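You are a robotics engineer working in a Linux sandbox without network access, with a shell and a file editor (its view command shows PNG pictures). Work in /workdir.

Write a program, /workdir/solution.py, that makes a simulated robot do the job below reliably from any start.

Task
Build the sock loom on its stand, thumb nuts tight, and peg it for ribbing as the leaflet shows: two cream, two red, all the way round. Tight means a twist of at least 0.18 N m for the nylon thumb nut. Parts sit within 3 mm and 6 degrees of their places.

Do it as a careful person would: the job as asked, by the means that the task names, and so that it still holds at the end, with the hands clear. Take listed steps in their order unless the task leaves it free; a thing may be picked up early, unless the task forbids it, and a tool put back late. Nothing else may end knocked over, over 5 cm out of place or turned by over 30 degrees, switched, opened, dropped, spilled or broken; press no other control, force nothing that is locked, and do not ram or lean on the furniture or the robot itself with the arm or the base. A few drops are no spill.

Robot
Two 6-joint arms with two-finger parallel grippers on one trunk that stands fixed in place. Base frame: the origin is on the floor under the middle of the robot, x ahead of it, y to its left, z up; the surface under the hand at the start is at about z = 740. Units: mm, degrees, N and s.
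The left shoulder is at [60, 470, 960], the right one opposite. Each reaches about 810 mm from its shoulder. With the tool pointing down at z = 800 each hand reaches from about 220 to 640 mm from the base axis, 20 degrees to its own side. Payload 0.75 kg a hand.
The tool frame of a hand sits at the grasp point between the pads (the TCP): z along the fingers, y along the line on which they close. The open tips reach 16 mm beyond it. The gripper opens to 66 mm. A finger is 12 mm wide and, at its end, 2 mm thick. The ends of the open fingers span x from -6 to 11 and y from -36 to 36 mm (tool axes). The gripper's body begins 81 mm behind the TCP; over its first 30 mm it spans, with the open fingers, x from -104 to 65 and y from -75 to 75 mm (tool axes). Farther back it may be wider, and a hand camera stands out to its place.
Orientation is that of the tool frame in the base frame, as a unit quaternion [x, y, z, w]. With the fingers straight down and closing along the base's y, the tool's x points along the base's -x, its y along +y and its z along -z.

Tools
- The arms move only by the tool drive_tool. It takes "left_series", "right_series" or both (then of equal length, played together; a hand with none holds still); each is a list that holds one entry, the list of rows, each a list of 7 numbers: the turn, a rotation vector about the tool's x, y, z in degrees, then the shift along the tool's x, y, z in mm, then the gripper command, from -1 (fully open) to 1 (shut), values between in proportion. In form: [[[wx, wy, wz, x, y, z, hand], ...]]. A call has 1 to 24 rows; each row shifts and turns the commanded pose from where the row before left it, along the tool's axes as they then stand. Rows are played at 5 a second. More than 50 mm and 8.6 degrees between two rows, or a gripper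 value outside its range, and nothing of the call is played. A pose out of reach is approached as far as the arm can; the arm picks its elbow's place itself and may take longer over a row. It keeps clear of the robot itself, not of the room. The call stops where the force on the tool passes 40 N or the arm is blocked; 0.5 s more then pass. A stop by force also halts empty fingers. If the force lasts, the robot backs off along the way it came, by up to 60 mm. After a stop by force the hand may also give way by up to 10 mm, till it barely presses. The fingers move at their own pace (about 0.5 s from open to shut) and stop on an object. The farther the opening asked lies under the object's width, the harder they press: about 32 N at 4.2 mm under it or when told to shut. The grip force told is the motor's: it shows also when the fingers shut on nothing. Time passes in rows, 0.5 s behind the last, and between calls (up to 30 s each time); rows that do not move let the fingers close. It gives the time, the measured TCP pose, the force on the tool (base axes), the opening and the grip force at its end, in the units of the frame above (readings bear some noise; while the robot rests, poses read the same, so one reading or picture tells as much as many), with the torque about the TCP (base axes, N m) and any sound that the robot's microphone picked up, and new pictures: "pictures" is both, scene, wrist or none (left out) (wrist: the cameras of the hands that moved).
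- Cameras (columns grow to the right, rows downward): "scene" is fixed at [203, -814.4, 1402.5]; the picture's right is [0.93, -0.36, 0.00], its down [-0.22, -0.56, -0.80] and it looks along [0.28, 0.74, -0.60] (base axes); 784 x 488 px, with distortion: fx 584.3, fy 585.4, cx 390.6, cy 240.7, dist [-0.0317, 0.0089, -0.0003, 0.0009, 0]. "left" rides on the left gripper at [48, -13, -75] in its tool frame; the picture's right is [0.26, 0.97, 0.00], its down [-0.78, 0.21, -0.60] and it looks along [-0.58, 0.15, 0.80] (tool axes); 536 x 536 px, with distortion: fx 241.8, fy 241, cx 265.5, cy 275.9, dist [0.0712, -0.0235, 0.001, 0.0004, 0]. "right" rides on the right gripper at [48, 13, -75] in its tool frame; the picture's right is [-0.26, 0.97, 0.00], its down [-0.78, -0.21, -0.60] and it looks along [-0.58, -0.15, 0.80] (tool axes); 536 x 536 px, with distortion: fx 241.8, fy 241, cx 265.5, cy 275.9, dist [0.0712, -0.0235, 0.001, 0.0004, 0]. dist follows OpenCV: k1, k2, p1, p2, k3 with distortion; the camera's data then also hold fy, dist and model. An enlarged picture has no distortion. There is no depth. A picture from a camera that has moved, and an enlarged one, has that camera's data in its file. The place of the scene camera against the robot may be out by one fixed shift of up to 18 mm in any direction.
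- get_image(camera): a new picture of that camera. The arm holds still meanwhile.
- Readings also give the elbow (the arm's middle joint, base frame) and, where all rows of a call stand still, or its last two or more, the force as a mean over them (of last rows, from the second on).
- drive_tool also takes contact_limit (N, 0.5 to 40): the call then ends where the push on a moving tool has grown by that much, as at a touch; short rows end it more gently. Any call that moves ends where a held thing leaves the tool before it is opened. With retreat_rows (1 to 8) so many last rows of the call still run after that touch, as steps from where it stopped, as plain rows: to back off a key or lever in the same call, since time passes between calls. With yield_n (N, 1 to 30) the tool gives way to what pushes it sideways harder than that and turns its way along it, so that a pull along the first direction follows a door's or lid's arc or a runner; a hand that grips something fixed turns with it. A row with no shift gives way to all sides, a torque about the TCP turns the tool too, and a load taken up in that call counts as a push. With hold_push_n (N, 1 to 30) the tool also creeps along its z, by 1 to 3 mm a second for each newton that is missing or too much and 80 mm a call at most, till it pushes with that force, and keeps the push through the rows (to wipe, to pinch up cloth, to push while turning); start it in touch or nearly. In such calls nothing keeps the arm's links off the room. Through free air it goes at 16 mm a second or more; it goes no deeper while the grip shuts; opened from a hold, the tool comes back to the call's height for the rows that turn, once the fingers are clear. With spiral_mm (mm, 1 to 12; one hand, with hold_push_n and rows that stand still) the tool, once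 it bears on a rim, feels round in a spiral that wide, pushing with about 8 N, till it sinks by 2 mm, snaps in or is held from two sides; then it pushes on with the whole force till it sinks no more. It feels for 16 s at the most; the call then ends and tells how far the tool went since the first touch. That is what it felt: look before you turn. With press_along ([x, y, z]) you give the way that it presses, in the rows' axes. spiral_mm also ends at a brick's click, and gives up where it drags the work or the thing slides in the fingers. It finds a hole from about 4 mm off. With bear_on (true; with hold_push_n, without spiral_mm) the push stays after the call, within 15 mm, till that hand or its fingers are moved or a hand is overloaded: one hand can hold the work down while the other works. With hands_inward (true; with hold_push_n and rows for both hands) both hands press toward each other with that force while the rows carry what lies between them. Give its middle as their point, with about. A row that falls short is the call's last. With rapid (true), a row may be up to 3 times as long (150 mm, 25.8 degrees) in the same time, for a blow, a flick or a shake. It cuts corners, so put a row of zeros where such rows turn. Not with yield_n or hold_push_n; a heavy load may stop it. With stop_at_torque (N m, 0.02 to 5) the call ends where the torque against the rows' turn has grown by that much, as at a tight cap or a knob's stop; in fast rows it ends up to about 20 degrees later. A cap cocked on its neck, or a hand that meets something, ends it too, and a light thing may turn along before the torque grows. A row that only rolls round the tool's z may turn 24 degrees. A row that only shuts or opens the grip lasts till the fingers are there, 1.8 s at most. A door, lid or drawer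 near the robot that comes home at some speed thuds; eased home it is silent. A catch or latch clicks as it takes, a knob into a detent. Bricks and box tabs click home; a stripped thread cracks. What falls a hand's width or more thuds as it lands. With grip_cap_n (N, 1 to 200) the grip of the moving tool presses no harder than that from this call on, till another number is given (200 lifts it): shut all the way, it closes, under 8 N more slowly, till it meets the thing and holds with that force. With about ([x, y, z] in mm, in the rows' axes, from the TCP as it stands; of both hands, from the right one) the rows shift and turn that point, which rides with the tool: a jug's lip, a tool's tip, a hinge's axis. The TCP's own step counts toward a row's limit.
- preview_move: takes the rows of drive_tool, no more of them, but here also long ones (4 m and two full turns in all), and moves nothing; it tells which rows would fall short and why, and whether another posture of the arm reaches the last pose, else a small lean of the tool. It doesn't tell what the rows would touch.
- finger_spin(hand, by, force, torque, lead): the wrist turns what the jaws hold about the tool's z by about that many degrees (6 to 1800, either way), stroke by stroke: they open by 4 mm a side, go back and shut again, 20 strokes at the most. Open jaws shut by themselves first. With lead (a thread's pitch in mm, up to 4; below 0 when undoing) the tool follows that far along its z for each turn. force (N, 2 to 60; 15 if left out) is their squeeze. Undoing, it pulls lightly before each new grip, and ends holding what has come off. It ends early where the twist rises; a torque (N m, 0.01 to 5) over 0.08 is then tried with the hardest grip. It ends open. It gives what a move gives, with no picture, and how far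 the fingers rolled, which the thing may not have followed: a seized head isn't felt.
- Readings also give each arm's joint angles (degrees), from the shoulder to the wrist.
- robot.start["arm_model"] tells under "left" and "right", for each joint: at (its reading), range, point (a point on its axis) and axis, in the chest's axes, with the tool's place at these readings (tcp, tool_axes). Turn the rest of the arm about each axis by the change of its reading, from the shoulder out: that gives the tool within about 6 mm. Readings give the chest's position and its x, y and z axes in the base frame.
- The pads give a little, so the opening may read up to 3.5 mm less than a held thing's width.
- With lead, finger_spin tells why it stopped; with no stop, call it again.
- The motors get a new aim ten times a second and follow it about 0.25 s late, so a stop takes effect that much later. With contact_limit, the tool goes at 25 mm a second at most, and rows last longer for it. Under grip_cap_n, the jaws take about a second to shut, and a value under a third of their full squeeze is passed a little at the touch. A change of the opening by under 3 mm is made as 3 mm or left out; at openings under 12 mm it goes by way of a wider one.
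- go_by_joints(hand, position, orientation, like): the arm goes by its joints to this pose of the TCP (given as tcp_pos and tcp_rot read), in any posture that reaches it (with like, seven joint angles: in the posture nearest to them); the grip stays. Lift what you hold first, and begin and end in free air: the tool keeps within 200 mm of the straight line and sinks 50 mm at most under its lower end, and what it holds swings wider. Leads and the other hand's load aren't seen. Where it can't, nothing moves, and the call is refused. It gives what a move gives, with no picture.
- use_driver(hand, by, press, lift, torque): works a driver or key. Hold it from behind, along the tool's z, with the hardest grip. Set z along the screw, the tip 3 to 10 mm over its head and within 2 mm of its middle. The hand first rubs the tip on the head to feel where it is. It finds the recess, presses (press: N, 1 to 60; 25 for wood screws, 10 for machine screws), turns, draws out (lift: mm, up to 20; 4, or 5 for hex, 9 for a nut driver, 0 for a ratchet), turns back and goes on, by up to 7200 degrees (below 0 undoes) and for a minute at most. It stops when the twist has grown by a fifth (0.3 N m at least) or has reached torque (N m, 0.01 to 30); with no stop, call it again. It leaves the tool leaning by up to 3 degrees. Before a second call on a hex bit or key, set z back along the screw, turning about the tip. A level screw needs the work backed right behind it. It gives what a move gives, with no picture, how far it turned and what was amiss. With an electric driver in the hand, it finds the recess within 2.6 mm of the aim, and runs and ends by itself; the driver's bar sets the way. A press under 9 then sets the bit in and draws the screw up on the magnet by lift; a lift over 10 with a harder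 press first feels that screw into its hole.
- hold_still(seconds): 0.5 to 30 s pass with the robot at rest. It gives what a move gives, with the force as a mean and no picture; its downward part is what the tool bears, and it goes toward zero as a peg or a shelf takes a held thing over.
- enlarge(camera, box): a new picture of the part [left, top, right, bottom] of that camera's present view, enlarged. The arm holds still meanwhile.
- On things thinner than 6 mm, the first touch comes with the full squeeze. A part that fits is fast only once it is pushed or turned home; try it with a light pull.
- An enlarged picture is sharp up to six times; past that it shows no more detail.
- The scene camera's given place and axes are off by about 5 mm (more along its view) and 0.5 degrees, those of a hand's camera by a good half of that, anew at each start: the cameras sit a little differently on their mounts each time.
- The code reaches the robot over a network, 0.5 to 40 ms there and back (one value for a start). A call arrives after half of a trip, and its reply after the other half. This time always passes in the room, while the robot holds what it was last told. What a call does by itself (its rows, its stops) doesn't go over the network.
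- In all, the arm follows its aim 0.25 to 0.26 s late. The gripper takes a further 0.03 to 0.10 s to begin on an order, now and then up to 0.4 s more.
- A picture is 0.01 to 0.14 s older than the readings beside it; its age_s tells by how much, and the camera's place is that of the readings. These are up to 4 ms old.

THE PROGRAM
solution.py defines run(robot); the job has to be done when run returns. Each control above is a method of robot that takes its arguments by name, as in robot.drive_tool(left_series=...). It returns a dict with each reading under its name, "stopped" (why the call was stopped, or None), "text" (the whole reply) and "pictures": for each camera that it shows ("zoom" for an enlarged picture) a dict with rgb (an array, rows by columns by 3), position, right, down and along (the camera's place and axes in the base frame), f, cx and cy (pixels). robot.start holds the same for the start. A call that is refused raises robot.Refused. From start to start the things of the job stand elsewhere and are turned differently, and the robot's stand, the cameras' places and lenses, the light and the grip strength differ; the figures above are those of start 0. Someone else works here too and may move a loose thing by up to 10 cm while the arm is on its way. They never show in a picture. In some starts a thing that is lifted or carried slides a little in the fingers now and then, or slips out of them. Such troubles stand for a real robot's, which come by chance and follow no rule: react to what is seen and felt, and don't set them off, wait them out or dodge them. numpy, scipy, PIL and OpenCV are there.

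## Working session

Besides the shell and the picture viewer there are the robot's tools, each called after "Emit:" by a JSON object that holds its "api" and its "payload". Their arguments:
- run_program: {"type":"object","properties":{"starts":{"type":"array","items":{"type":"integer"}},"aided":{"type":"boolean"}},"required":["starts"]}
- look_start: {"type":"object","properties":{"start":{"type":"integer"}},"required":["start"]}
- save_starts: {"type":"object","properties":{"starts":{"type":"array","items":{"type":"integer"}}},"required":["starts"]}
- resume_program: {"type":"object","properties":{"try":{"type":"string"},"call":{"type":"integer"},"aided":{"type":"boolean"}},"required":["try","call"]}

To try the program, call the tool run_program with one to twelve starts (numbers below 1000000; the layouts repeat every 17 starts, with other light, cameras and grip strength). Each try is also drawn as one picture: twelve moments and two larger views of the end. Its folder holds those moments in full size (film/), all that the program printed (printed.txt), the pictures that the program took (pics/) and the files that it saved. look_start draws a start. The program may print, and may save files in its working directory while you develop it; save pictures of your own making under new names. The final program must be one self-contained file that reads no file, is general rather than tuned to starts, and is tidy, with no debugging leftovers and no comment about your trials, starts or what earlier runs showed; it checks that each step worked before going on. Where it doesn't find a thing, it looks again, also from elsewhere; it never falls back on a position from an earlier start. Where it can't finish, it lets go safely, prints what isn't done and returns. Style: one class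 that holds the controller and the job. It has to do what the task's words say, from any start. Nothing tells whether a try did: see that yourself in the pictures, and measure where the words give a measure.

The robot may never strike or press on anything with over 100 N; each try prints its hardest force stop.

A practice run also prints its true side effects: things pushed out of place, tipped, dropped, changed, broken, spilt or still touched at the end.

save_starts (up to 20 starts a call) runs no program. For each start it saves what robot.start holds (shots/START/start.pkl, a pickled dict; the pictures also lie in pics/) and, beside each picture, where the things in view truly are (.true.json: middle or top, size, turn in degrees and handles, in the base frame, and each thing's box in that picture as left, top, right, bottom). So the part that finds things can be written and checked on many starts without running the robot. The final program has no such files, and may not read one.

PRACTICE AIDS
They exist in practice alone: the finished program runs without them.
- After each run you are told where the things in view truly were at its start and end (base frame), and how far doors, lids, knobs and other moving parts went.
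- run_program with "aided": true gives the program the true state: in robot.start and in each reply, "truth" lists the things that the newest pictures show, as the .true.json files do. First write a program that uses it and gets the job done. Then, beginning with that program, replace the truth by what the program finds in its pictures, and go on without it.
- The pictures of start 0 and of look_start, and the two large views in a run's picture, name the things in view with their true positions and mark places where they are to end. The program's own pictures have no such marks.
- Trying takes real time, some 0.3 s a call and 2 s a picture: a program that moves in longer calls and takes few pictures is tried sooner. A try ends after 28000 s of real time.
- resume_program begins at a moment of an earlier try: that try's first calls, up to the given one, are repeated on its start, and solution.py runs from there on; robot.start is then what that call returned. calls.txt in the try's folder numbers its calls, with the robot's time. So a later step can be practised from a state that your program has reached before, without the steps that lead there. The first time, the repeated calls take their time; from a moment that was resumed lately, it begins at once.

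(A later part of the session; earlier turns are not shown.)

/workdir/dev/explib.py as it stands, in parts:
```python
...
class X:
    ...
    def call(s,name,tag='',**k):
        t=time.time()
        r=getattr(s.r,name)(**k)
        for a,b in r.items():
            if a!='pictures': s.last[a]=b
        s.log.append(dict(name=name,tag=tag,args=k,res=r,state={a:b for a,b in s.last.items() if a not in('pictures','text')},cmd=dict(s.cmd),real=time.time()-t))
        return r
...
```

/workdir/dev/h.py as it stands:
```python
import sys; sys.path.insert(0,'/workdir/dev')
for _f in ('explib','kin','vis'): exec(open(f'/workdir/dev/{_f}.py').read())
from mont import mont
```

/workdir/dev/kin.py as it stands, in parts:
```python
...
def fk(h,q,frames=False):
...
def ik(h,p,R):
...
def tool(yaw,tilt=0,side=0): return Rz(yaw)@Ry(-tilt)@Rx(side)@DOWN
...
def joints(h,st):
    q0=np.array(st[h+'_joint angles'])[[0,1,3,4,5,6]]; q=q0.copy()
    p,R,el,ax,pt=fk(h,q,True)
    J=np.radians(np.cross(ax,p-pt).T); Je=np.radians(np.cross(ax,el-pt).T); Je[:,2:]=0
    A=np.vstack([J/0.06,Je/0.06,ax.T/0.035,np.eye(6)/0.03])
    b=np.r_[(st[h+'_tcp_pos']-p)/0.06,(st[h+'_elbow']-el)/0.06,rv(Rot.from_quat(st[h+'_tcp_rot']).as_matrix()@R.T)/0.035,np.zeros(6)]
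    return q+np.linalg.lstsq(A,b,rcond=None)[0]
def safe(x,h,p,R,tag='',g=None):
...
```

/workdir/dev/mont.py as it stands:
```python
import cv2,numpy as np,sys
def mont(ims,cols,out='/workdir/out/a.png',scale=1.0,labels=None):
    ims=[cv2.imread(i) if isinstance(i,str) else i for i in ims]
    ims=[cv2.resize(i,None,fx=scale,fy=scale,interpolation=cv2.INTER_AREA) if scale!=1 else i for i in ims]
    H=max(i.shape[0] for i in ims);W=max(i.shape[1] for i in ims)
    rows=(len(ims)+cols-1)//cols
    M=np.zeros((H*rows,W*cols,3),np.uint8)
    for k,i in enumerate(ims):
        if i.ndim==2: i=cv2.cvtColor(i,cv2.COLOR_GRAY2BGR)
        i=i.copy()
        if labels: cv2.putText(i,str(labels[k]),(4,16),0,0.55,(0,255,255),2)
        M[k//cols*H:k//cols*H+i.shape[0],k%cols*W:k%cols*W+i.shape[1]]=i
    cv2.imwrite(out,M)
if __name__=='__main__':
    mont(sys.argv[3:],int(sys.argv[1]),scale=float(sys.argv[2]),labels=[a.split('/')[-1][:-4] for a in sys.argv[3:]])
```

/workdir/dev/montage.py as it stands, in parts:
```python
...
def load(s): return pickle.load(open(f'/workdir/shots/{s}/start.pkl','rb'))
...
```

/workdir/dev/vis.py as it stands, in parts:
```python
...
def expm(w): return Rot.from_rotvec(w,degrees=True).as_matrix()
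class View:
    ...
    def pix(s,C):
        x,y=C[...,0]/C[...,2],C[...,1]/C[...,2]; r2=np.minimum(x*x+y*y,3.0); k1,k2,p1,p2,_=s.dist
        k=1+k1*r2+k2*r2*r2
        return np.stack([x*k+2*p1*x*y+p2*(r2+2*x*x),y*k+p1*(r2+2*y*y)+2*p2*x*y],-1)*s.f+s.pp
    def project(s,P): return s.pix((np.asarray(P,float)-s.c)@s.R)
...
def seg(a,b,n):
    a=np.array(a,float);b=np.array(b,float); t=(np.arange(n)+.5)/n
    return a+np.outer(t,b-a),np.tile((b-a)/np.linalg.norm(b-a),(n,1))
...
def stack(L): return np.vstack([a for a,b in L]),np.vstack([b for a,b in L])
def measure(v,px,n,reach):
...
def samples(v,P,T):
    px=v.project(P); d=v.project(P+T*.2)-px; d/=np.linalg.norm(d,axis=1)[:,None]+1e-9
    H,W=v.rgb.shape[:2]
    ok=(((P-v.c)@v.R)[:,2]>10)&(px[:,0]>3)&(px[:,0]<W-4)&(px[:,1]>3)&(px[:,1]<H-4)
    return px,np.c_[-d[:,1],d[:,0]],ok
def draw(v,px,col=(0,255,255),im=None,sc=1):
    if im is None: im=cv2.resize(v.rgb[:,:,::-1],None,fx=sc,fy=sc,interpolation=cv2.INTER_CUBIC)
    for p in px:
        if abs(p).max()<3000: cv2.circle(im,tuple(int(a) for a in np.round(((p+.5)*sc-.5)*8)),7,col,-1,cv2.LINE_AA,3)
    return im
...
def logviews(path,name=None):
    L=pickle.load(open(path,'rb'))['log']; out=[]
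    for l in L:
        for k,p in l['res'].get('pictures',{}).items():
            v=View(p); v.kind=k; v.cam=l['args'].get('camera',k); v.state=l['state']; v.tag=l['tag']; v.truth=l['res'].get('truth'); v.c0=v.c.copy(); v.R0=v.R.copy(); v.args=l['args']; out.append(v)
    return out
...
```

View /workdir/out/a.png

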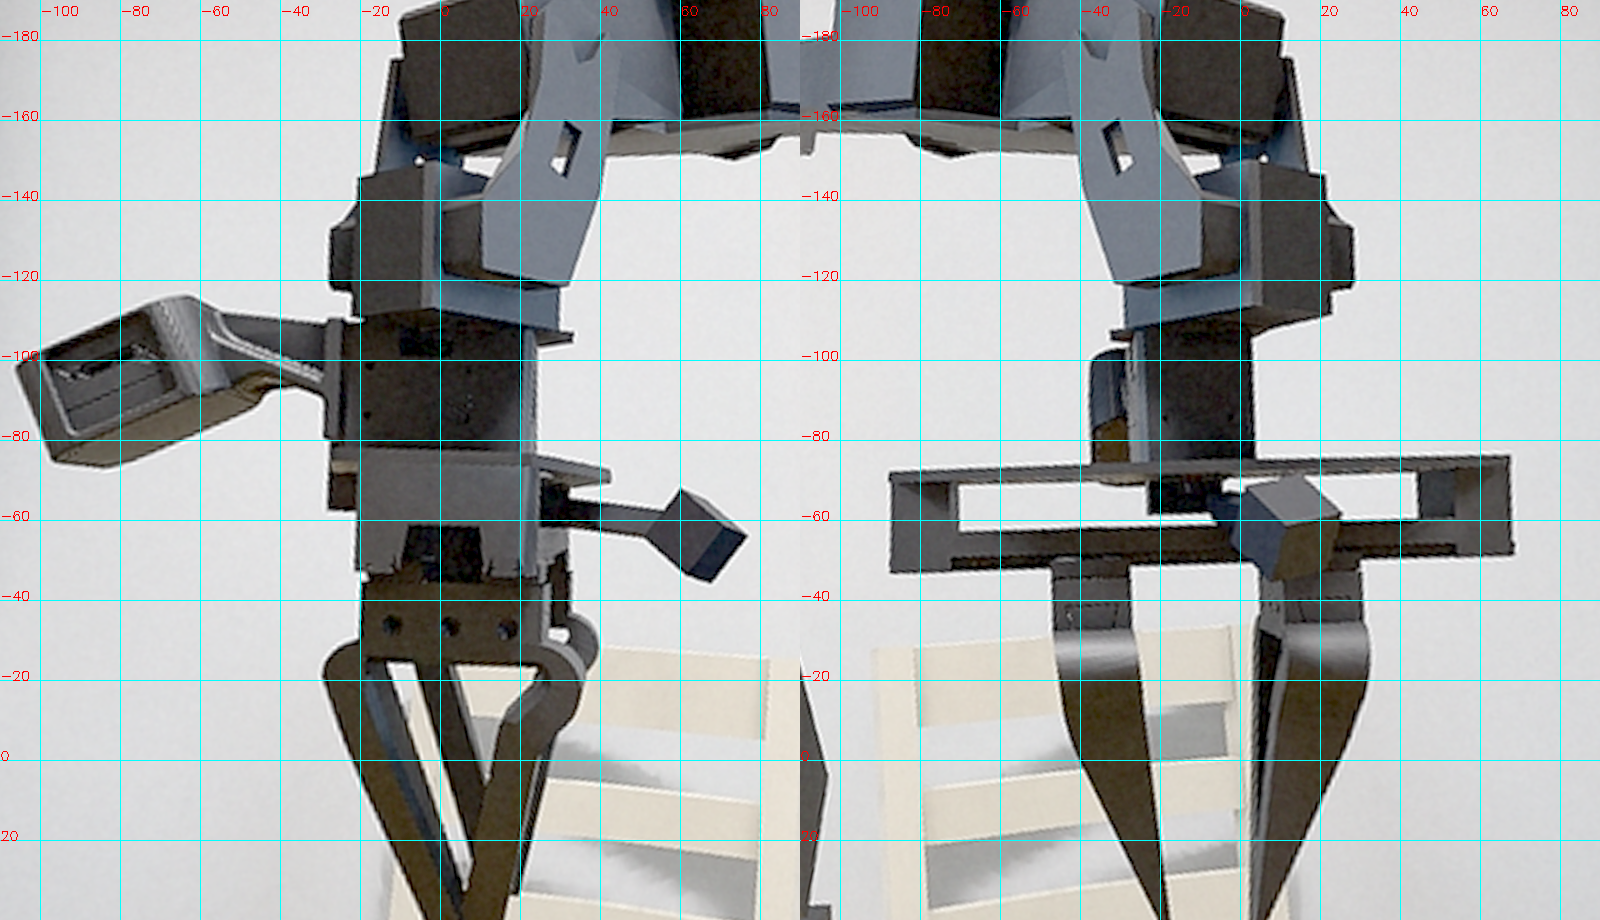

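```bash
cd /workdir; cat >> dev/vis.py <<'E'
def fingermodel(g,w):
    E=[]
    for s,k in ((-1,'m'),(1,'p')):
        def P(x,u,z): return (x,s*(w/2+u),z)
        a,b,z=g['xa'+k],g['xb'+k],g['z'+k]
        E+=[seg(P(a+g['a1'+k]*2,g['u1'+k]+g['b1'+k]*2,z-2),P(a+g['a1'+k]*22,g['u1'+k]+g['b1'+k]*22,z-22),14),
            seg(P(a-1,g['u2'+k],z),P(b+1,g['u2'+k],z),8),
            seg(P(b+g['a3'+k]*2,g['u3'+k]+g['b3'+k]*2,z-2),P(b+g['a3'+k]*30,g['u3'+k]+g['b3'+k]*30,z-30),14)]
    return stack(E)
def intool(v,h):
    p=np.array(v.state[h+'_tcp_pos']); R=Rot.from_quat(v.state[h+'_tcp_rot']).as_matrix()
    return R.T@(v.c0-p),R.T@v.R0
E
cat > dev/a11.py <<'E'
exec(open('/workdir/dev/h.py').read())
groups=[]
def nominal(h):
    s=1 if h=='right' else -1
    return np.array([48,13*s,-75.])
allR={'left':[],'right':[]};allc={'left':[],'right':[]}
for s in (10,8):
    V=logviews(f'/workdir/runs/006_start{s}/log.pkl')
    for h in ('right','left'):
        for v in V:
            if v.cam==h: c,R=intool(v,h); allR[h].append(R); allc[h].append(c)
        G=[v for v in V if v.tag=='fingers' and v.cam==h][:4]
        for v in G: v.w=v.state[h+'_width']
        groups.append((h,G))
for h in allR: print(h,np.mean(allc[h],0),np.std(allc[h],0),Rot.from_matrix(allR[h]).mean().as_matrix().round(4).tolist())
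for s in range(17):
    st=pickle.load(open(f'/workdir/shots/{s}/start.pkl','rb'))
    for h in ('right','left'):
        v=View(st['pictures'][h]); v.w=st[h+'_width']; groups.append((h,[v]))
for h,G in groups:
    for v in G: v.c=np.mean(allc[h],0); v.R=Rot.from_matrix(allR[h]).mean().as_matrix()
g={}
for k in 'mp': g.update({'xa'+k:5,'xb'+k:-4,'z'+k:16,'a1'+k:.35,'b1'+k:.33,'u1'+k:1.5,'u2'+k:0,'u3'+k:0,'a3'+k:-.35,'b3'+k:.06})
free=list(g); Y=np.zeros((len(groups),6))
for it,reach in enumerate((14,10,7,5,3,2,2)):
    obs=[]
    for i,(h,G) in enumerate(groups):
        for v in G:
            P,T=fingermodel(g,v.w); c,R=v.c.copy(),v.R.copy(); v.c=c+Y[i,:3]; v.R=expm(Y[i,3:])@R
            px,n,ok=samples(v,P,T); off,Gd,dark=measure(v,px,n,reach*(2 if len(G)>1 and it<4 else 1)); v.c,v.R=c,R
            k=ok&(Gd>8)&(dark<60); obs.append((i,v,k,(px+n*off[:,None])[k],n[k]))
    def res(x):
        gg={k:g[k]+x[j] for j,k in enumerate(free)}; y=Y+x[len(free):].reshape(-1,6); M=expm(y[:,3:]); Pc={}
        out=[x[:len(free)]*np.array([.1 if k[0] in 'xzu' else 3 for k in free]),(y*[.12,.12,.12,1.2,1.2,1.2]).ravel()]
        for i,v,k,m,n in obs:
            if v.w not in Pc: Pc[v.w]=fingermodel(gg,v.w)[0]
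            out.append(((v.pix((Pc[v.w][k]-v.c-y[i,:3])@(M[i]@v.R))-m)*n).sum(1))
        return np.concatenate(out)
    f=least_squares(res,np.zeros(len(free)+Y.size),loss='soft_l1',f_scale=max(.4,reach/6),max_nfev=6)
    g={k:g[k]+f.x[j] for j,k in enumerate(free)}; Y=Y+f.x[len(free):].reshape(-1,6)
print({k:round(float(v),3) for k,v in g.items()},np.median(abs(f.fun)))
print(Y[:4]); print(Y[4:].mean(0),Y[4:].std(0)); print(Y[4+2*np.array([6,0,8,10])])
ims=[]
for i in (0,1,2,3,4,5):
    v=groups[i][1][min(i,len(groups[i][1])-1)]; v.c=v.c+Y[i,:3]; v.R=expm(Y[i,3:])@v.R; ims.append(draw(v,v.project(fingermodel(g,v.w)[0])))
mont(ims,3,scale=.8)
E
time python3 dev/a11.py
```

```text
left [ 47.64 -12.84 -75.24] [0.53 0.53 0.37] [[0.2564, -0.7754, -0.5771], [0.9666, 0.2058, 0.153], [0.0002, -0.597, 0.8022]]
right [ 47.64  12.94 -76.  ] [0.75 0.73 0.32] [[-0.2558, -0.776, -0.5766], [0.9667, -0.2049, -0.1531], [0.0007, -0.5965, 0.8026]]
{'xam': 8.831, 'xbm': -0.861, 'zm': 14.748, 'a1m': 0.197, 'b1m': 0.438, 'u1m': 1.728, 'u2m': -0.165, 'u3m': -0.279, 'a3m': -0.366, 'b3m': 0.104, 'xap': 8.744, 'xbp': -0.974, 'zp': 14.668, 'a1p': 0.199, 'b1p': 0.441, 'u1p': 1.997, 'u2p': -0.089, 'u3p': -0.15, 'a3p': -0.364, 'b3p': 0.104} 0.08760284924285275
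[[ 0.39 -1.95  0.59  0.15  0.03  0.18]
 [-2.39 -0.02  2.99 -0.1  -0.27  0.1 ]
 [ 4.67  0.03 -1.51  0.03 -0.25  0.04]
 [-3.04 -1.41  1.96 -0.07  0.01  0.  ]]
[ 0.12  0.15 -0.02 -0.05  0.    0.04] [2.42 1.5  2.71 0.33 0.16 0.25]
[[ 1.15  1.1  -3.65  0.24  0.02  0.  ]
 [-0.97 -1.13 -2.12 -1.    0.13 -0.13]
 [ 4.37  0.5  -1.19  0.23 -0.18  0.14]
 [ 0.21 -1.79  0.78  0.18  0.07  0.21]]
real	0m46.827s
user	0m54.736s
sys	0m0.718s
```

View /workdir/out/a.png

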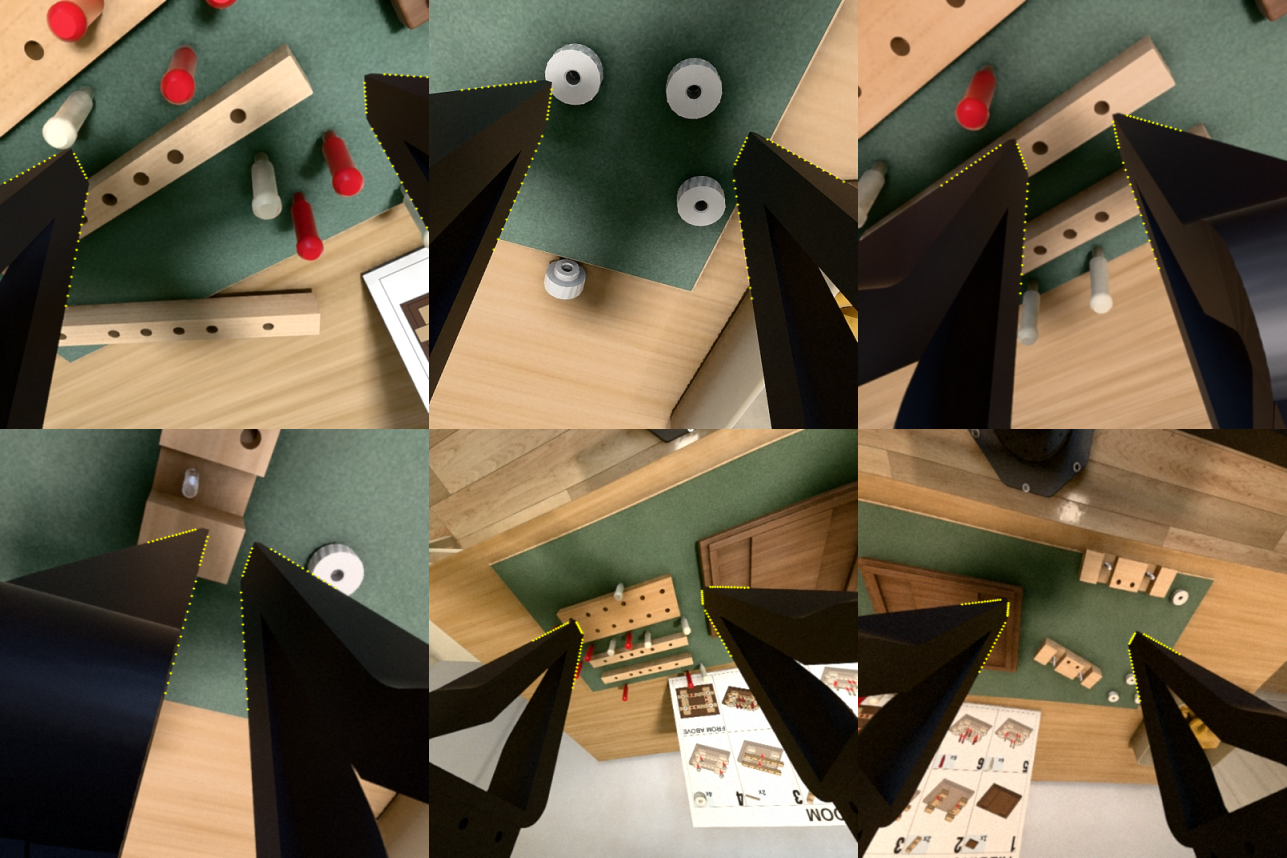

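```bash
cd /workdir
cat > dev/e4.py <<'E'
def run(robot):
    x=X(robot); rng=np.random.default_rng(int(robot.start['left_tcp_pos'][0]*10))
    safe(x,'left',[330,400,1000],tool(-10)); h='right'
    D=np.array([.3,.75,.45,.25,.35,.45]); out=[]
    def play(qs,tag):
        rows=[]
        for q in qs: p,R=fk(h,q); rows+=x.rows(h,p,R,49,8.5); x.cmd[h]=(p,R)
        x.call('drive_tool',tag,right_series=[rows],pictures='none'); return joints(h,x.last)
    for trial in range(9):
        R=tool(rng.uniform(0,60),rng.uniform(10,25)); p=np.array([420,-130,900])+rng.uniform(-30,30,3); qt=ik(h,p,R)
        for name in ('A','slow','B1','B2','B3'):
            q=play([ik(h,p+[0,0,20]+rng.uniform(-4,4,3),R)]*1 if name!='A' else list(np.linspace(ik(h,*x.cmd[h]),ik(h,p+[0,0,20],R),12)),'pre')
            sg=np.sign(qt-q)
            if name=='A': qs=list(np.linspace(q+sg*D,qt+sg*D,3))
            if name=='slow': qs=list(np.linspace(q+sg*D,qt+sg*D,10))
            if name=='B1': qs=[qt+sg*D*a for a in (2.5,-2.2,1.9,-1.6,1.3,-1,.7,0)]
            if name=='B2': qs=[qt+sg*D*a for a in (1.8,1.8,-1.5,-1.5,1.25,1.25,-1,-1,.8,.8,-.6,-.6,0)]
            if name=='B3': qs=[qt+sg*D*a for a in (4,-3.6,3.2,-2.8,2.4,-2,1.7,-1.4,1.1,-.8,0)]
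            q=play(qs,name); out.append((name,0,qt,q,qt))
            if name in('A','slow'):
                for it in range(3):
                    e=qt-q; sg=np.sign(e)*(abs(e)>.06)
                    q0=q; q=play([qt+sg*D] if name=='A' else [qt+sg*D*1.6,qt],name); out.append((name,it+1,qt,q,q0))
    pickle.dump(out,open('fr.pkl','wb'))
E
cat dev/explib.py dev/kin.py dev/e4.py > solution.py
cat > dev/a12.py <<'E'
exec(open('/workdir/dev/h.py').read())
import glob
for f in sorted(glob.glob(f'/workdir/runs/{sys.argv[1]}*/fr.pkl')):
    O=pickle.load(open(f,'rb')); print(f)
    for key in dict.fromkeys((o[0],o[1]) for o in O):
        S=[o for o in O if (o[0],o[1])==key]
        e=np.array([o[3]-o[2] for o in S]); d=np.array([fk('right',o[3])[0]-fk('right',o[2])[0] for o in S])
        print('%-12s'%str(key),'mean',e.mean(0),'sd',e.std(0),'xy rms %.2f z %.2f+-%.2f'%(np.sqrt((d[:,:2]**2).sum(1).mean()),d[:,2].mean(),d[:,2].std()))
E
```

```text
(no output)
```

Emit:
{"api": "run_program", "payload": {"starts": [6,0], "aided": true}}

```text
start 6: the program ran to its end; ended at 210 s after 145 calls; force stops 0; side effects: none; picture: runs/007_start6/film.png
truly, at the start (base frame, mm): loom cross bar middle [450.0, 210.0, 768.0], turned -90.0 degrees; loom cross bar middle [293.0, 237.0, 768.0], turned 178.0 degrees; loom rail middle [515.0, -255.0, 759.0], turned -90.0 degrees; loom rail middle [575.0, -255.0, 759.0], turned -90.0 degrees; knit peg middle [428.0, -372.0, 775.0], turned -8.0 degrees; knit peg middle [460.0, -194.0, 775.0], turned 34.0 degrees; purl peg middle [424.0, -138.0, 775.0], turned 5.0 degrees; purl peg middle [475.0, -353.0, 775.0], turned -113.0 degrees; knit peg middle [507.0, -410.0, 775.0], turned -176.0 degrees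; knit peg middle [481.0, -240.0, 775.0], turned 63.0 degrees; purl peg middle [617.0, -158.0, 775.0], turned 47.0 degrees; purl peg middle [628.0, -306.0, 775.0], turned -99.0 degrees; knit peg middle [439.0, -421.0, 775.0], turned 66.0 degrees; knit peg middle [367.0, -196.0, 775.0], turned -98.0 degrees; purl peg middle [461.0, -151.0, 775.0], turned 75.0 degrees; purl peg middle [374.0, -439.0, 766.0], turned 52.0 degrees
truly, at the end (base frame, mm): loom cross bar middle [450.0, 210.0, 768.0], turned -90.0 degrees; loom cross bar middle [293.0, 237.0, 768.0], turned 178.0 degrees; loom rail middle [515.0, -255.0, 759.0], turned -90.0 degrees; loom rail middle [575.0, -255.0, 759.0], turned -90.0 degrees; knit peg middle [428.0, -372.0, 775.0], turned -8.0 degrees; knit peg middle [460.0, -194.0, 775.0], turned 34.0 degrees; purl peg middle [424.0, -138.0, 775.0], turned 5.0 degrees; purl peg middle [475.0, -353.0, 775.0], turned -113.0 degrees; knit peg middle [507.0, -410.0, 775.0], turned -176.0 degrees; knit peg middle [481.0, -240.0, 775.0], turned 63.0 degrees; purl peg middle [617.0, -158.0, 775.0], turned 47.0 degrees; purl peg middle [628.0, -306.0, 775.0], turned -99.0 degrees; knit peg middle [439.0, -421.0, 775.0], turned 66.0 degrees; knit peg middle [367.0, -196.0, 775.0], turned -98.0 degrees; purl peg middle [461.0, -151.0, 775.0], turned 75.0 degrees; purl peg middle [374.0, -439.0, 766.0], turned 52.0 degrees

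start 0: the program ran to its end; ended at 211 s after 145 calls; force stops 0; side effects: none; picture: runs/007_start0/film.png
truly, at the start (base frame, mm): loom cross bar middle [337.0, 250.0, 768.0], turned 179.0 degrees; loom cross bar middle [539.0, 195.0, 768.0], turned -26.0 degrees; loom rail middle [565.0, -305.0, 759.0], turned -90.0 degrees; loom rail middle [625.0, -305.0, 759.0], turned -90.0 degrees; knit peg middle [419.0, -282.0, 775.0], turned -128.0 degrees; knit peg middle [524.0, -344.0, 775.0], turned 154.0 degrees; purl peg middle [674.0, -375.0, 775.0], turned 180.0 degrees; purl peg middle [459.0, -442.0, 775.0], turned 81.0 degrees; knit peg middle [520.0, -191.0, 775.0], turned -63.0 degrees; knit peg middle [520.0, -452.0, 775.0], turned 54.0 degrees; purl peg middle [525.0, -397.0, 775.0], turned -128.0 degrees; purl peg middle [564.0, -448.0, 775.0], turned 131.0 degrees; knit peg middle [529.0, -268.0, 775.0], turned -111.0 degrees; knit peg middle [660.0, -176.0, 775.0], turned 178.0 degrees; purl peg middle [520.0, -305.0, 775.0], turned -61.0 degrees; purl peg middle [673.0, -211.0, 775.0], turned 171.0 degrees
truly, at the end (base frame, mm): loom cross bar middle [337.0, 250.0, 768.0], turned 179.0 degrees; loom cross bar middle [539.0, 195.0, 768.0], turned -26.0 degrees; loom rail middle [565.0, -305.0, 759.0], turned -90.0 degrees; loom rail middle [625.0, -305.0, 759.0], turned -90.0 degrees; knit peg middle [419.0, -282.0, 775.0], turned -128.0 degrees; knit peg middle [524.0, -344.0, 775.0], turned 154.0 degrees; purl peg middle [674.0, -375.0, 775.0], turned 180.0 degrees; purl peg middle [459.0, -442.0, 775.0], turned 81.0 degrees; knit peg middle [520.0, -191.0, 775.0], turned -63.0 degrees; knit peg middle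 [520.0, -452.0, 775.0], turned 54.0 degrees; purl peg middle [525.0, -397.0, 775.0], turned -128.0 degrees; purl peg middle [564.0, -448.0, 775.0], turned 131.0 degrees; knit peg middle [529.0, -268.0, 775.0], turned -111.0 degrees; knit peg middle [660.0, -176.0, 775.0], turned 178.0 degrees; purl peg middle [520.0, -305.0, 775.0], turned -61.0 degrees; purl peg middle [673.0, -211.0, 775.0], turned 171.0 degrees
```

```bash
cd /workdir; python3 dev/a12.py 007
```

```text
/workdir/runs/007_start0/fr.pkl
('A', 0)     mean [-0.03  0.48 -0.13 -0.17  0.09  0.09] sd [0.1  0.14 0.24 0.18 0.24 0.22] xy rms 1.18 z -3.57+-0.86
('A', 1)     mean [-0.04  0.36 -0.01 -0.14  0.11  0.05] sd [0.08 0.24 0.19 0.29 0.32 0.35] xy rms 1.58 z -3.28+-1.39
('A', 2)     mean [-0.03  0.27 -0.05 -0.04  0.11 -0.06] sd [0.08 0.21 0.15 0.22 0.3  0.22] xy rms 1.48 z -2.29+-1.53
('A', 3)     mean [-0.04  0.23 -0.01 -0.05  0.12  0.  ] sd [0.06 0.2  0.16 0.09 0.28 0.19] xy rms 1.38 z -2.12+-1.69
('slow', 0)  mean [-0.02  0.44 -0.14 -0.18  0.09  0.02] sd [0.09 0.16 0.22 0.22 0.24 0.34] xy rms 1.22 z -3.13+-1.34
('slow', 1)  mean [ 0.01  0.26  0.08 -0.21  0.11  0.19] sd [0.06 0.18 0.21 0.2  0.25 0.21] xy rms 1.66 z -2.80+-1.26
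('slow', 2)  mean [ 0.02  0.17 -0.08 -0.13  0.15  0.  ] sd [0.05 0.17 0.21 0.13 0.22 0.11] xy rms 1.02 z -1.17+-1.26
('slow', 3)  mean [ 0.02  0.21 -0.06 -0.15  0.19  0.12] sd [0.02 0.15 0.11 0.12 0.23 0.15] xy rms 1.12 z -1.72+-1.06
('B1', 0)    mean [-0.04  0.18  0.13 -0.24  0.2   0.12] sd [0.1  0.08 0.16 0.14 0.12 0.18] xy rms 2.15 z -2.46+-1.14
('B2', 0)    mean [-0.05  0.24  0.08 -0.25  0.06  0.21] sd [0.1  0.18 0.23 0.2  0.18 0.17] xy rms 1.69 z -2.63+-0.87
('B3', 0)    mean [-0.02  0.21  0.1  -0.29  0.13  0.17] sd [0.09 0.19 0.18 0.13 0.21 0.09] xy rms 1.88 z -2.60+-1.48
/workdir/runs/007_start6/fr.pkl
('A', 0)     mean [ 0.09  0.43  0.02 -0.36  0.02  0.19] sd [0.1  0.09 0.14 0.23 0.14 0.29] xy rms 1.00 z -3.74+-0.70
('A', 1)     mean [ 0.01  0.27  0.08 -0.1   0.14 -0.04] sd [0.07 0.16 0.06 0.23 0.29 0.19] xy rms 1.76 z -2.85+-1.40
('A', 2)     mean [-0.01  0.15  0.07 -0.04  0.06 -0.01] sd [0.05 0.16 0.1  0.11 0.29 0.22] xy rms 1.21 z -1.73+-1.53
('A', 3)     mean [ 0.    0.14  0.01 -0.16  0.1   0.17] sd [0.05 0.12 0.09 0.2  0.23 0.31] xy rms 1.21 z -1.35+-1.13
('slow', 0)  mean [ 0.15  0.46  0.01 -0.27  0.05  0.3 ] sd [0.11 0.11 0.21 0.35 0.19 0.29] xy rms 1.83 z -3.91+-0.76
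('slow', 1)  mean [ 0.07  0.3   0.15 -0.35  0.05  0.17] sd [0.08 0.2  0.14 0.19 0.24 0.15] xy rms 1.63 z -3.42+-1.52
('slow', 2)  mean [ 0.03  0.18  0.07 -0.23  0.01  0.  ] sd [0.07 0.16 0.07 0.15 0.11 0.13] xy rms 1.19 z -1.90+-1.18
('slow', 3)  mean [ 0.08  0.16  0.03 -0.31  0.07  0.16] sd [0.07 0.17 0.08 0.18 0.17 0.17] xy rms 1.16 z -1.53+-1.32
('B1', 0)    mean [ 0.06  0.25  0.11 -0.23  0.01  0.14] sd [0.09 0.17 0.18 0.15 0.17 0.13] xy rms 1.30 z -2.75+-1.29
('B2', 0)    mean [ 0.04  0.32  0.12 -0.2   0.13  0.02] sd [0.07 0.15 0.09 0.23 0.18 0.18] xy rms 1.61 z -3.50+-1.12
('B3', 0)    mean [ 0.09  0.21  0.2  -0.28  0.26  0.15] sd [0.09 0.2  0.18 0.15 0.17 0.15] xy rms 2.33 z -3.11+-0.95
```

```bash
cd /workdir; ls; ls dev runs; wc -l dev/*.py
```

```text
dev
out
pics
runs
shots
solution.py
start0
dev:
a1.py
a10.py
a11.py
a12.py
a2.py
a3.py
a4.py
a5.py
a6.py
a7.py
a8.py
a9.py
e1.py
e2.py
e3.py
e4.py
explib.py
h.py
kin.py
mont.py
montage.py
truth.py
vis.py

runs:
002_start13
003_start6
004_start6
005_start0
005_start10
005_start6
005_start8
006_start10
006_start8
007_start0
007_start6
   21 dev/a1.py
   14 dev/a10.py
   46 dev/a11.py
    8 dev/a12.py
   14 dev/a2.py
   14 dev/a3.py
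   38 dev/a4.py
   23 dev/a5.py
   20 dev/a6.py
    4 dev/a7.py
   31 dev/a8.py
   13 dev/a9.py
   21 dev/e1.py
   39 dev/e2.py
   38 dev/e3.py
   24 dev/e4.py
   44 dev/explib.py
    3 dev/h.py
   49 dev/kin.py
   15 dev/mont.py
   12 dev/montage.py
   13 dev/truth.py
  191 dev/vis.py
  695 total
```

```bash
cd /workdir; cat dev/explib.py dev/kin.py dev/h.py dev/mont.py dev/truth.py
```

```text
import numpy as np, cv2, pickle, time
from scipy.spatial.transform import Rotation as Rot
np.set_printoptions(precision=2,suppress=True,linewidth=160)
DOWN=np.array([[-1.,0,0],[0,1,0],[0,0,-1]])
def Rz(a): return Rot.from_euler('z',a,degrees=True).as_matrix()
def Ry(a): return Rot.from_euler('y',a,degrees=True).as_matrix()
def Rx(a): return Rot.from_euler('x',a,degrees=True).as_matrix()
def rv(R): return Rot.from_matrix(R).as_rotvec(degrees=True)
class X:
    def __init__(s,robot):
        s.r=robot; s.last=dict(robot.start); s.log=[]; s.grip={'left':-1,'right':-1}
        s.cmd={h:s.pose(h) for h in('left','right')}
    def pose(s,h):
        return np.array(s.last[h+'_tcp_pos'],float),Rot.from_quat(s.last[h+'_tcp_rot']).as_matrix()
    def call(s,name,tag='',**k):
        t=time.time()
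        r=getattr(s.r,name)(**k)
        for a,b in r.items():
            if a!='pictures': s.last[a]=b
        s.log.append(dict(name=name,tag=tag,args=k,res=r,state={a:b for a,b in s.last.items() if a not in('pictures','text')},cmd=dict(s.cmd),real=time.time()-t))
        return r
    def rows(s,h,p1,R1,step=30,rstep=8,g=None):
        p0,R0=s.cmd[h]
        w=rv(R0.T@R1); n=int(max(1,np.ceil(np.linalg.norm(p1-p0)/step),np.ceil(np.linalg.norm(w)/rstep)))
        out=[];R=R0
        if g is not None: s.grip[h]=g
        for i in range(n):
            out.append([*map(float,w/n),*map(float,R.T@(p1-p0)/n),float(s.grip[h])])
            R=R@Rot.from_rotvec(w/n,degrees=True).as_matrix()
        return out
    def goto(s,h,p,R,tag='',step=30,g=None,pictures='none',**k):
        p=np.array(p,float)
        rows=s.rows(h,p,R,step,g=g)
        s.cmd[h]=(p,R)
        for i in range(0,len(rows),24):
            r=s.call('drive_tool',tag,**{h+'_series':[rows[i:i+24]]},pictures=pictures if i+24>=len(rows) else 'none',**k)
        q,Q=s.pose(h)
        print(tag,h,'cmd',p,'err',q-p,'rot',rv(Q@R.T),'F',s.last[h+'_wrist_force'],'w',s.last[h+'_width'],r['stopped'] or '','t',s.last['time'])
        return r
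    def rel(s,h,d,**k):
        return s.goto(h,s.cmd[h][0]+np.array(d,float),s.cmd[h][1],**k)
    def pic(s,cam,tag=''): return s.call('get_image',tag,camera=cam)
    def zoom(s,cam,box,tag=''): return s.call('enlarge',tag,camera=cam,box=[int(b) for b in box])
    def save(s,name='log.pkl'): pickle.dump(dict(start=s.r.start,log=s.log),open(name,'wb'))
SHOULDER={'left':np.array([60.,470.,960.]),'right':np.array([60.,-470.,960.])}
SIDE={'left':-1.,'right':1.}
TOOLM=np.array([[0,0,1.],[0,1,0],[-1,0,0]])
def fk(h,q,frames=False):
    s=SIDE[h]; p=SHOULDER[h].copy()
    R=Rz(s*q[0]); ax=[np.array([0,0,s])];pt=[p.copy()]
    ax.append(R[:,1].copy());pt.append(p.copy())
    R=R@Ry(q[1]); p=p+R@np.array([59.55,0,300.]); el=p.copy()
    ax.append(R[:,1].copy());pt.append(p.copy())
    R=R@Ry(q[2]-90); p=p+R[:,0]*300
    ax.append(s*R[:,0]);pt.append(p.copy())
    R=R@Rx(s*q[3]); ax.append(R[:,1].copy());pt.append(p.copy())
    R=R@Ry(q[4]); ax.append(s*R[:,0]);pt.append(p.copy())
    R=R@Rx(s*q[5]); p=p+R[:,0]*199.8
    R=R@TOOLM
    if frames: return p,R,el,np.array(ax),np.array(pt)
    return p,R
def ik(h,p,R):
    s=SIDE[h]; w=np.array(p,float)-199.8*R[:,2]-SHOULDER[h]
    L1=np.hypot(300,59.55); L2=300.; d=np.linalg.norm(w)
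    if d>L1+L2-0.5: return None
    az=np.degrees(np.arctan2(w[1],w[0])); el=np.degrees(np.arctan2(w[2],np.hypot(w[0],w[1])))
    a=np.degrees(np.arccos((L1*L1+d*d-L2*L2)/(2*L1*d))); b=np.degrees(np.arccos((L2*L2+d*d-L1*L1)/(2*L2*d)))
    q1=90-(el+a)-np.degrees(np.arctan2(59.55,300)); q2=(b-el)-q1+90
    M=(Rz(az)@Ry(q1+q2-90)).T@R@TOOLM.T
    q4=np.degrees(np.arccos(np.clip(M[0,0],-1,1)))
    q3=np.degrees(np.arctan2(M[1,0],-M[2,0])); q5=np.degrees(np.arctan2(M[0,1],M[0,2]))
    return np.array([s*az,q1,q2,s*q3,q4,s*q5])
def span(h,p,R): return np.linalg.norm(np.array(p)-199.8*R[:,2]-SHOULDER[h])
def tool(yaw,tilt=0,side=0): return Rz(yaw)@Ry(-tilt)@Rx(side)@DOWN
def azim(h,p): return np.degrees(np.arctan2(p[1]-SHOULDER[h][1],p[0]-SHOULDER[h][0]))
def joints(h,st):
    q0=np.array(st[h+'_joint angles'])[[0,1,3,4,5,6]]; q=q0.copy()
    p,R,el,ax,pt=fk(h,q,True)
    J=np.radians(np.cross(ax,p-pt).T); Je=np.radians(np.cross(ax,el-pt).T); Je[:,2:]=0
    A=np.vstack([J/0.06,Je/0.06,ax.T/0.035,np.eye(6)/0.03])
    b=np.r_[(st[h+'_tcp_pos']-p)/0.06,(st[h+'_elbow']-el)/0.06,rv(Rot.from_quat(st[h+'_tcp_rot']).as_matrix()@R.T)/0.035,np.zeros(6)]
    return q+np.linalg.lstsq(A,b,rcond=None)[0]
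def safe(x,h,p,R,tag='',g=None):
    p=np.array(p,float)
    while span(h,p,R)>592: p[:2]-=(p-SHOULDER[h])[:2]*0.004
    q0=ik(h,*x.cmd[h]); q1=ik(h,p,R); rows=[]
    n=int(max(np.abs(q1-q0).max()/5,np.linalg.norm(p-x.cmd[h][0])/30,abs(rv(R.T@x.cmd[h][1])).max()/5))+1
    for i in range(n):
        pp,RR=fk(h,q0+(q1-q0)*(i+1)/n); rows+=x.rows(h,pp,RR,45,8.5,g=g); x.cmd[h]=(pp,RR)
    for i in range(0,len(rows),24):
        r=x.call('drive_tool',tag,**{h+'_series':[rows[i:i+24]]},pictures='none')
        if r['stopped']: print('STOP',tag,r['stopped'])
    return r
import sys; sys.path.insert(0,'/workdir/dev')
for _f in ('explib','kin','vis'): exec(open(f'/workdir/dev/{_f}.py').read())
from mont import mont
import cv2,numpy as np,sys
def mont(ims,cols,out='/workdir/out/a.png',scale=1.0,labels=None):
    ims=[cv2.imread(i) if isinstance(i,str) else i for i in ims]
    ims=[cv2.resize(i,None,fx=scale,fy=scale,interpolation=cv2.INTER_AREA) if scale!=1 else i for i in ims]
    H=max(i.shape[0] for i in ims);W=max(i.shape[1] for i in ims)
    rows=(len(ims)+cols-1)//cols
    M=np.zeros((H*rows,W*cols,3),np.uint8)
    for k,i in enumerate(ims):
        if i.ndim==2: i=cv2.cvtColor(i,cv2.COLOR_GRAY2BGR)
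        i=i.copy()
        if labels: cv2.putText(i,str(labels[k]),(4,16),0,0.55,(0,255,255),2)
        M[k//cols*H:k//cols*H+i.shape[0],k%cols*W:k%cols*W+i.shape[1]]=i
    cv2.imwrite(out,M)
if __name__=='__main__':
    mont(sys.argv[3:],int(sys.argv[1]),scale=float(sys.argv[2]),labels=[a.split('/')[-1][:-4] for a in sys.argv[3:]])
import json,pickle
def things(s):
    out={}
    for c in ['scene','left','right']:
        d=json.load(open(f'/workdir/shots/{s}/pics/000_{c}.true.json'))
        for t in d['things']:
            out[(t['name'],tuple(t['centre']))]=t
    return list(out.values())
if __name__=='__main__':
  for s in range(17):
    T=things(s)
    print('S',s,len(T), ' | '.join(f"{t['name'].split()[-1]} {t['centre'][0]:.0f},{t['centre'][1]:.0f},{t['centre'][2]:.0f} y{t['yaw']:.0f}" for t in T if 'peg' not in t['name']))
    print('    ',' '.join(f"{t['name'][0]}({t['centre'][0]:.0f},{t['centre'][1]:.0f}"+(f",z{t['centre'][2]:.0f},T{t['tilt']},y{t['yaw']:.0f}" if t['tilt'] else f",{t['foot_top_z'][0]:.0f}")+")" for t in T if 'peg' in t['name']))
```

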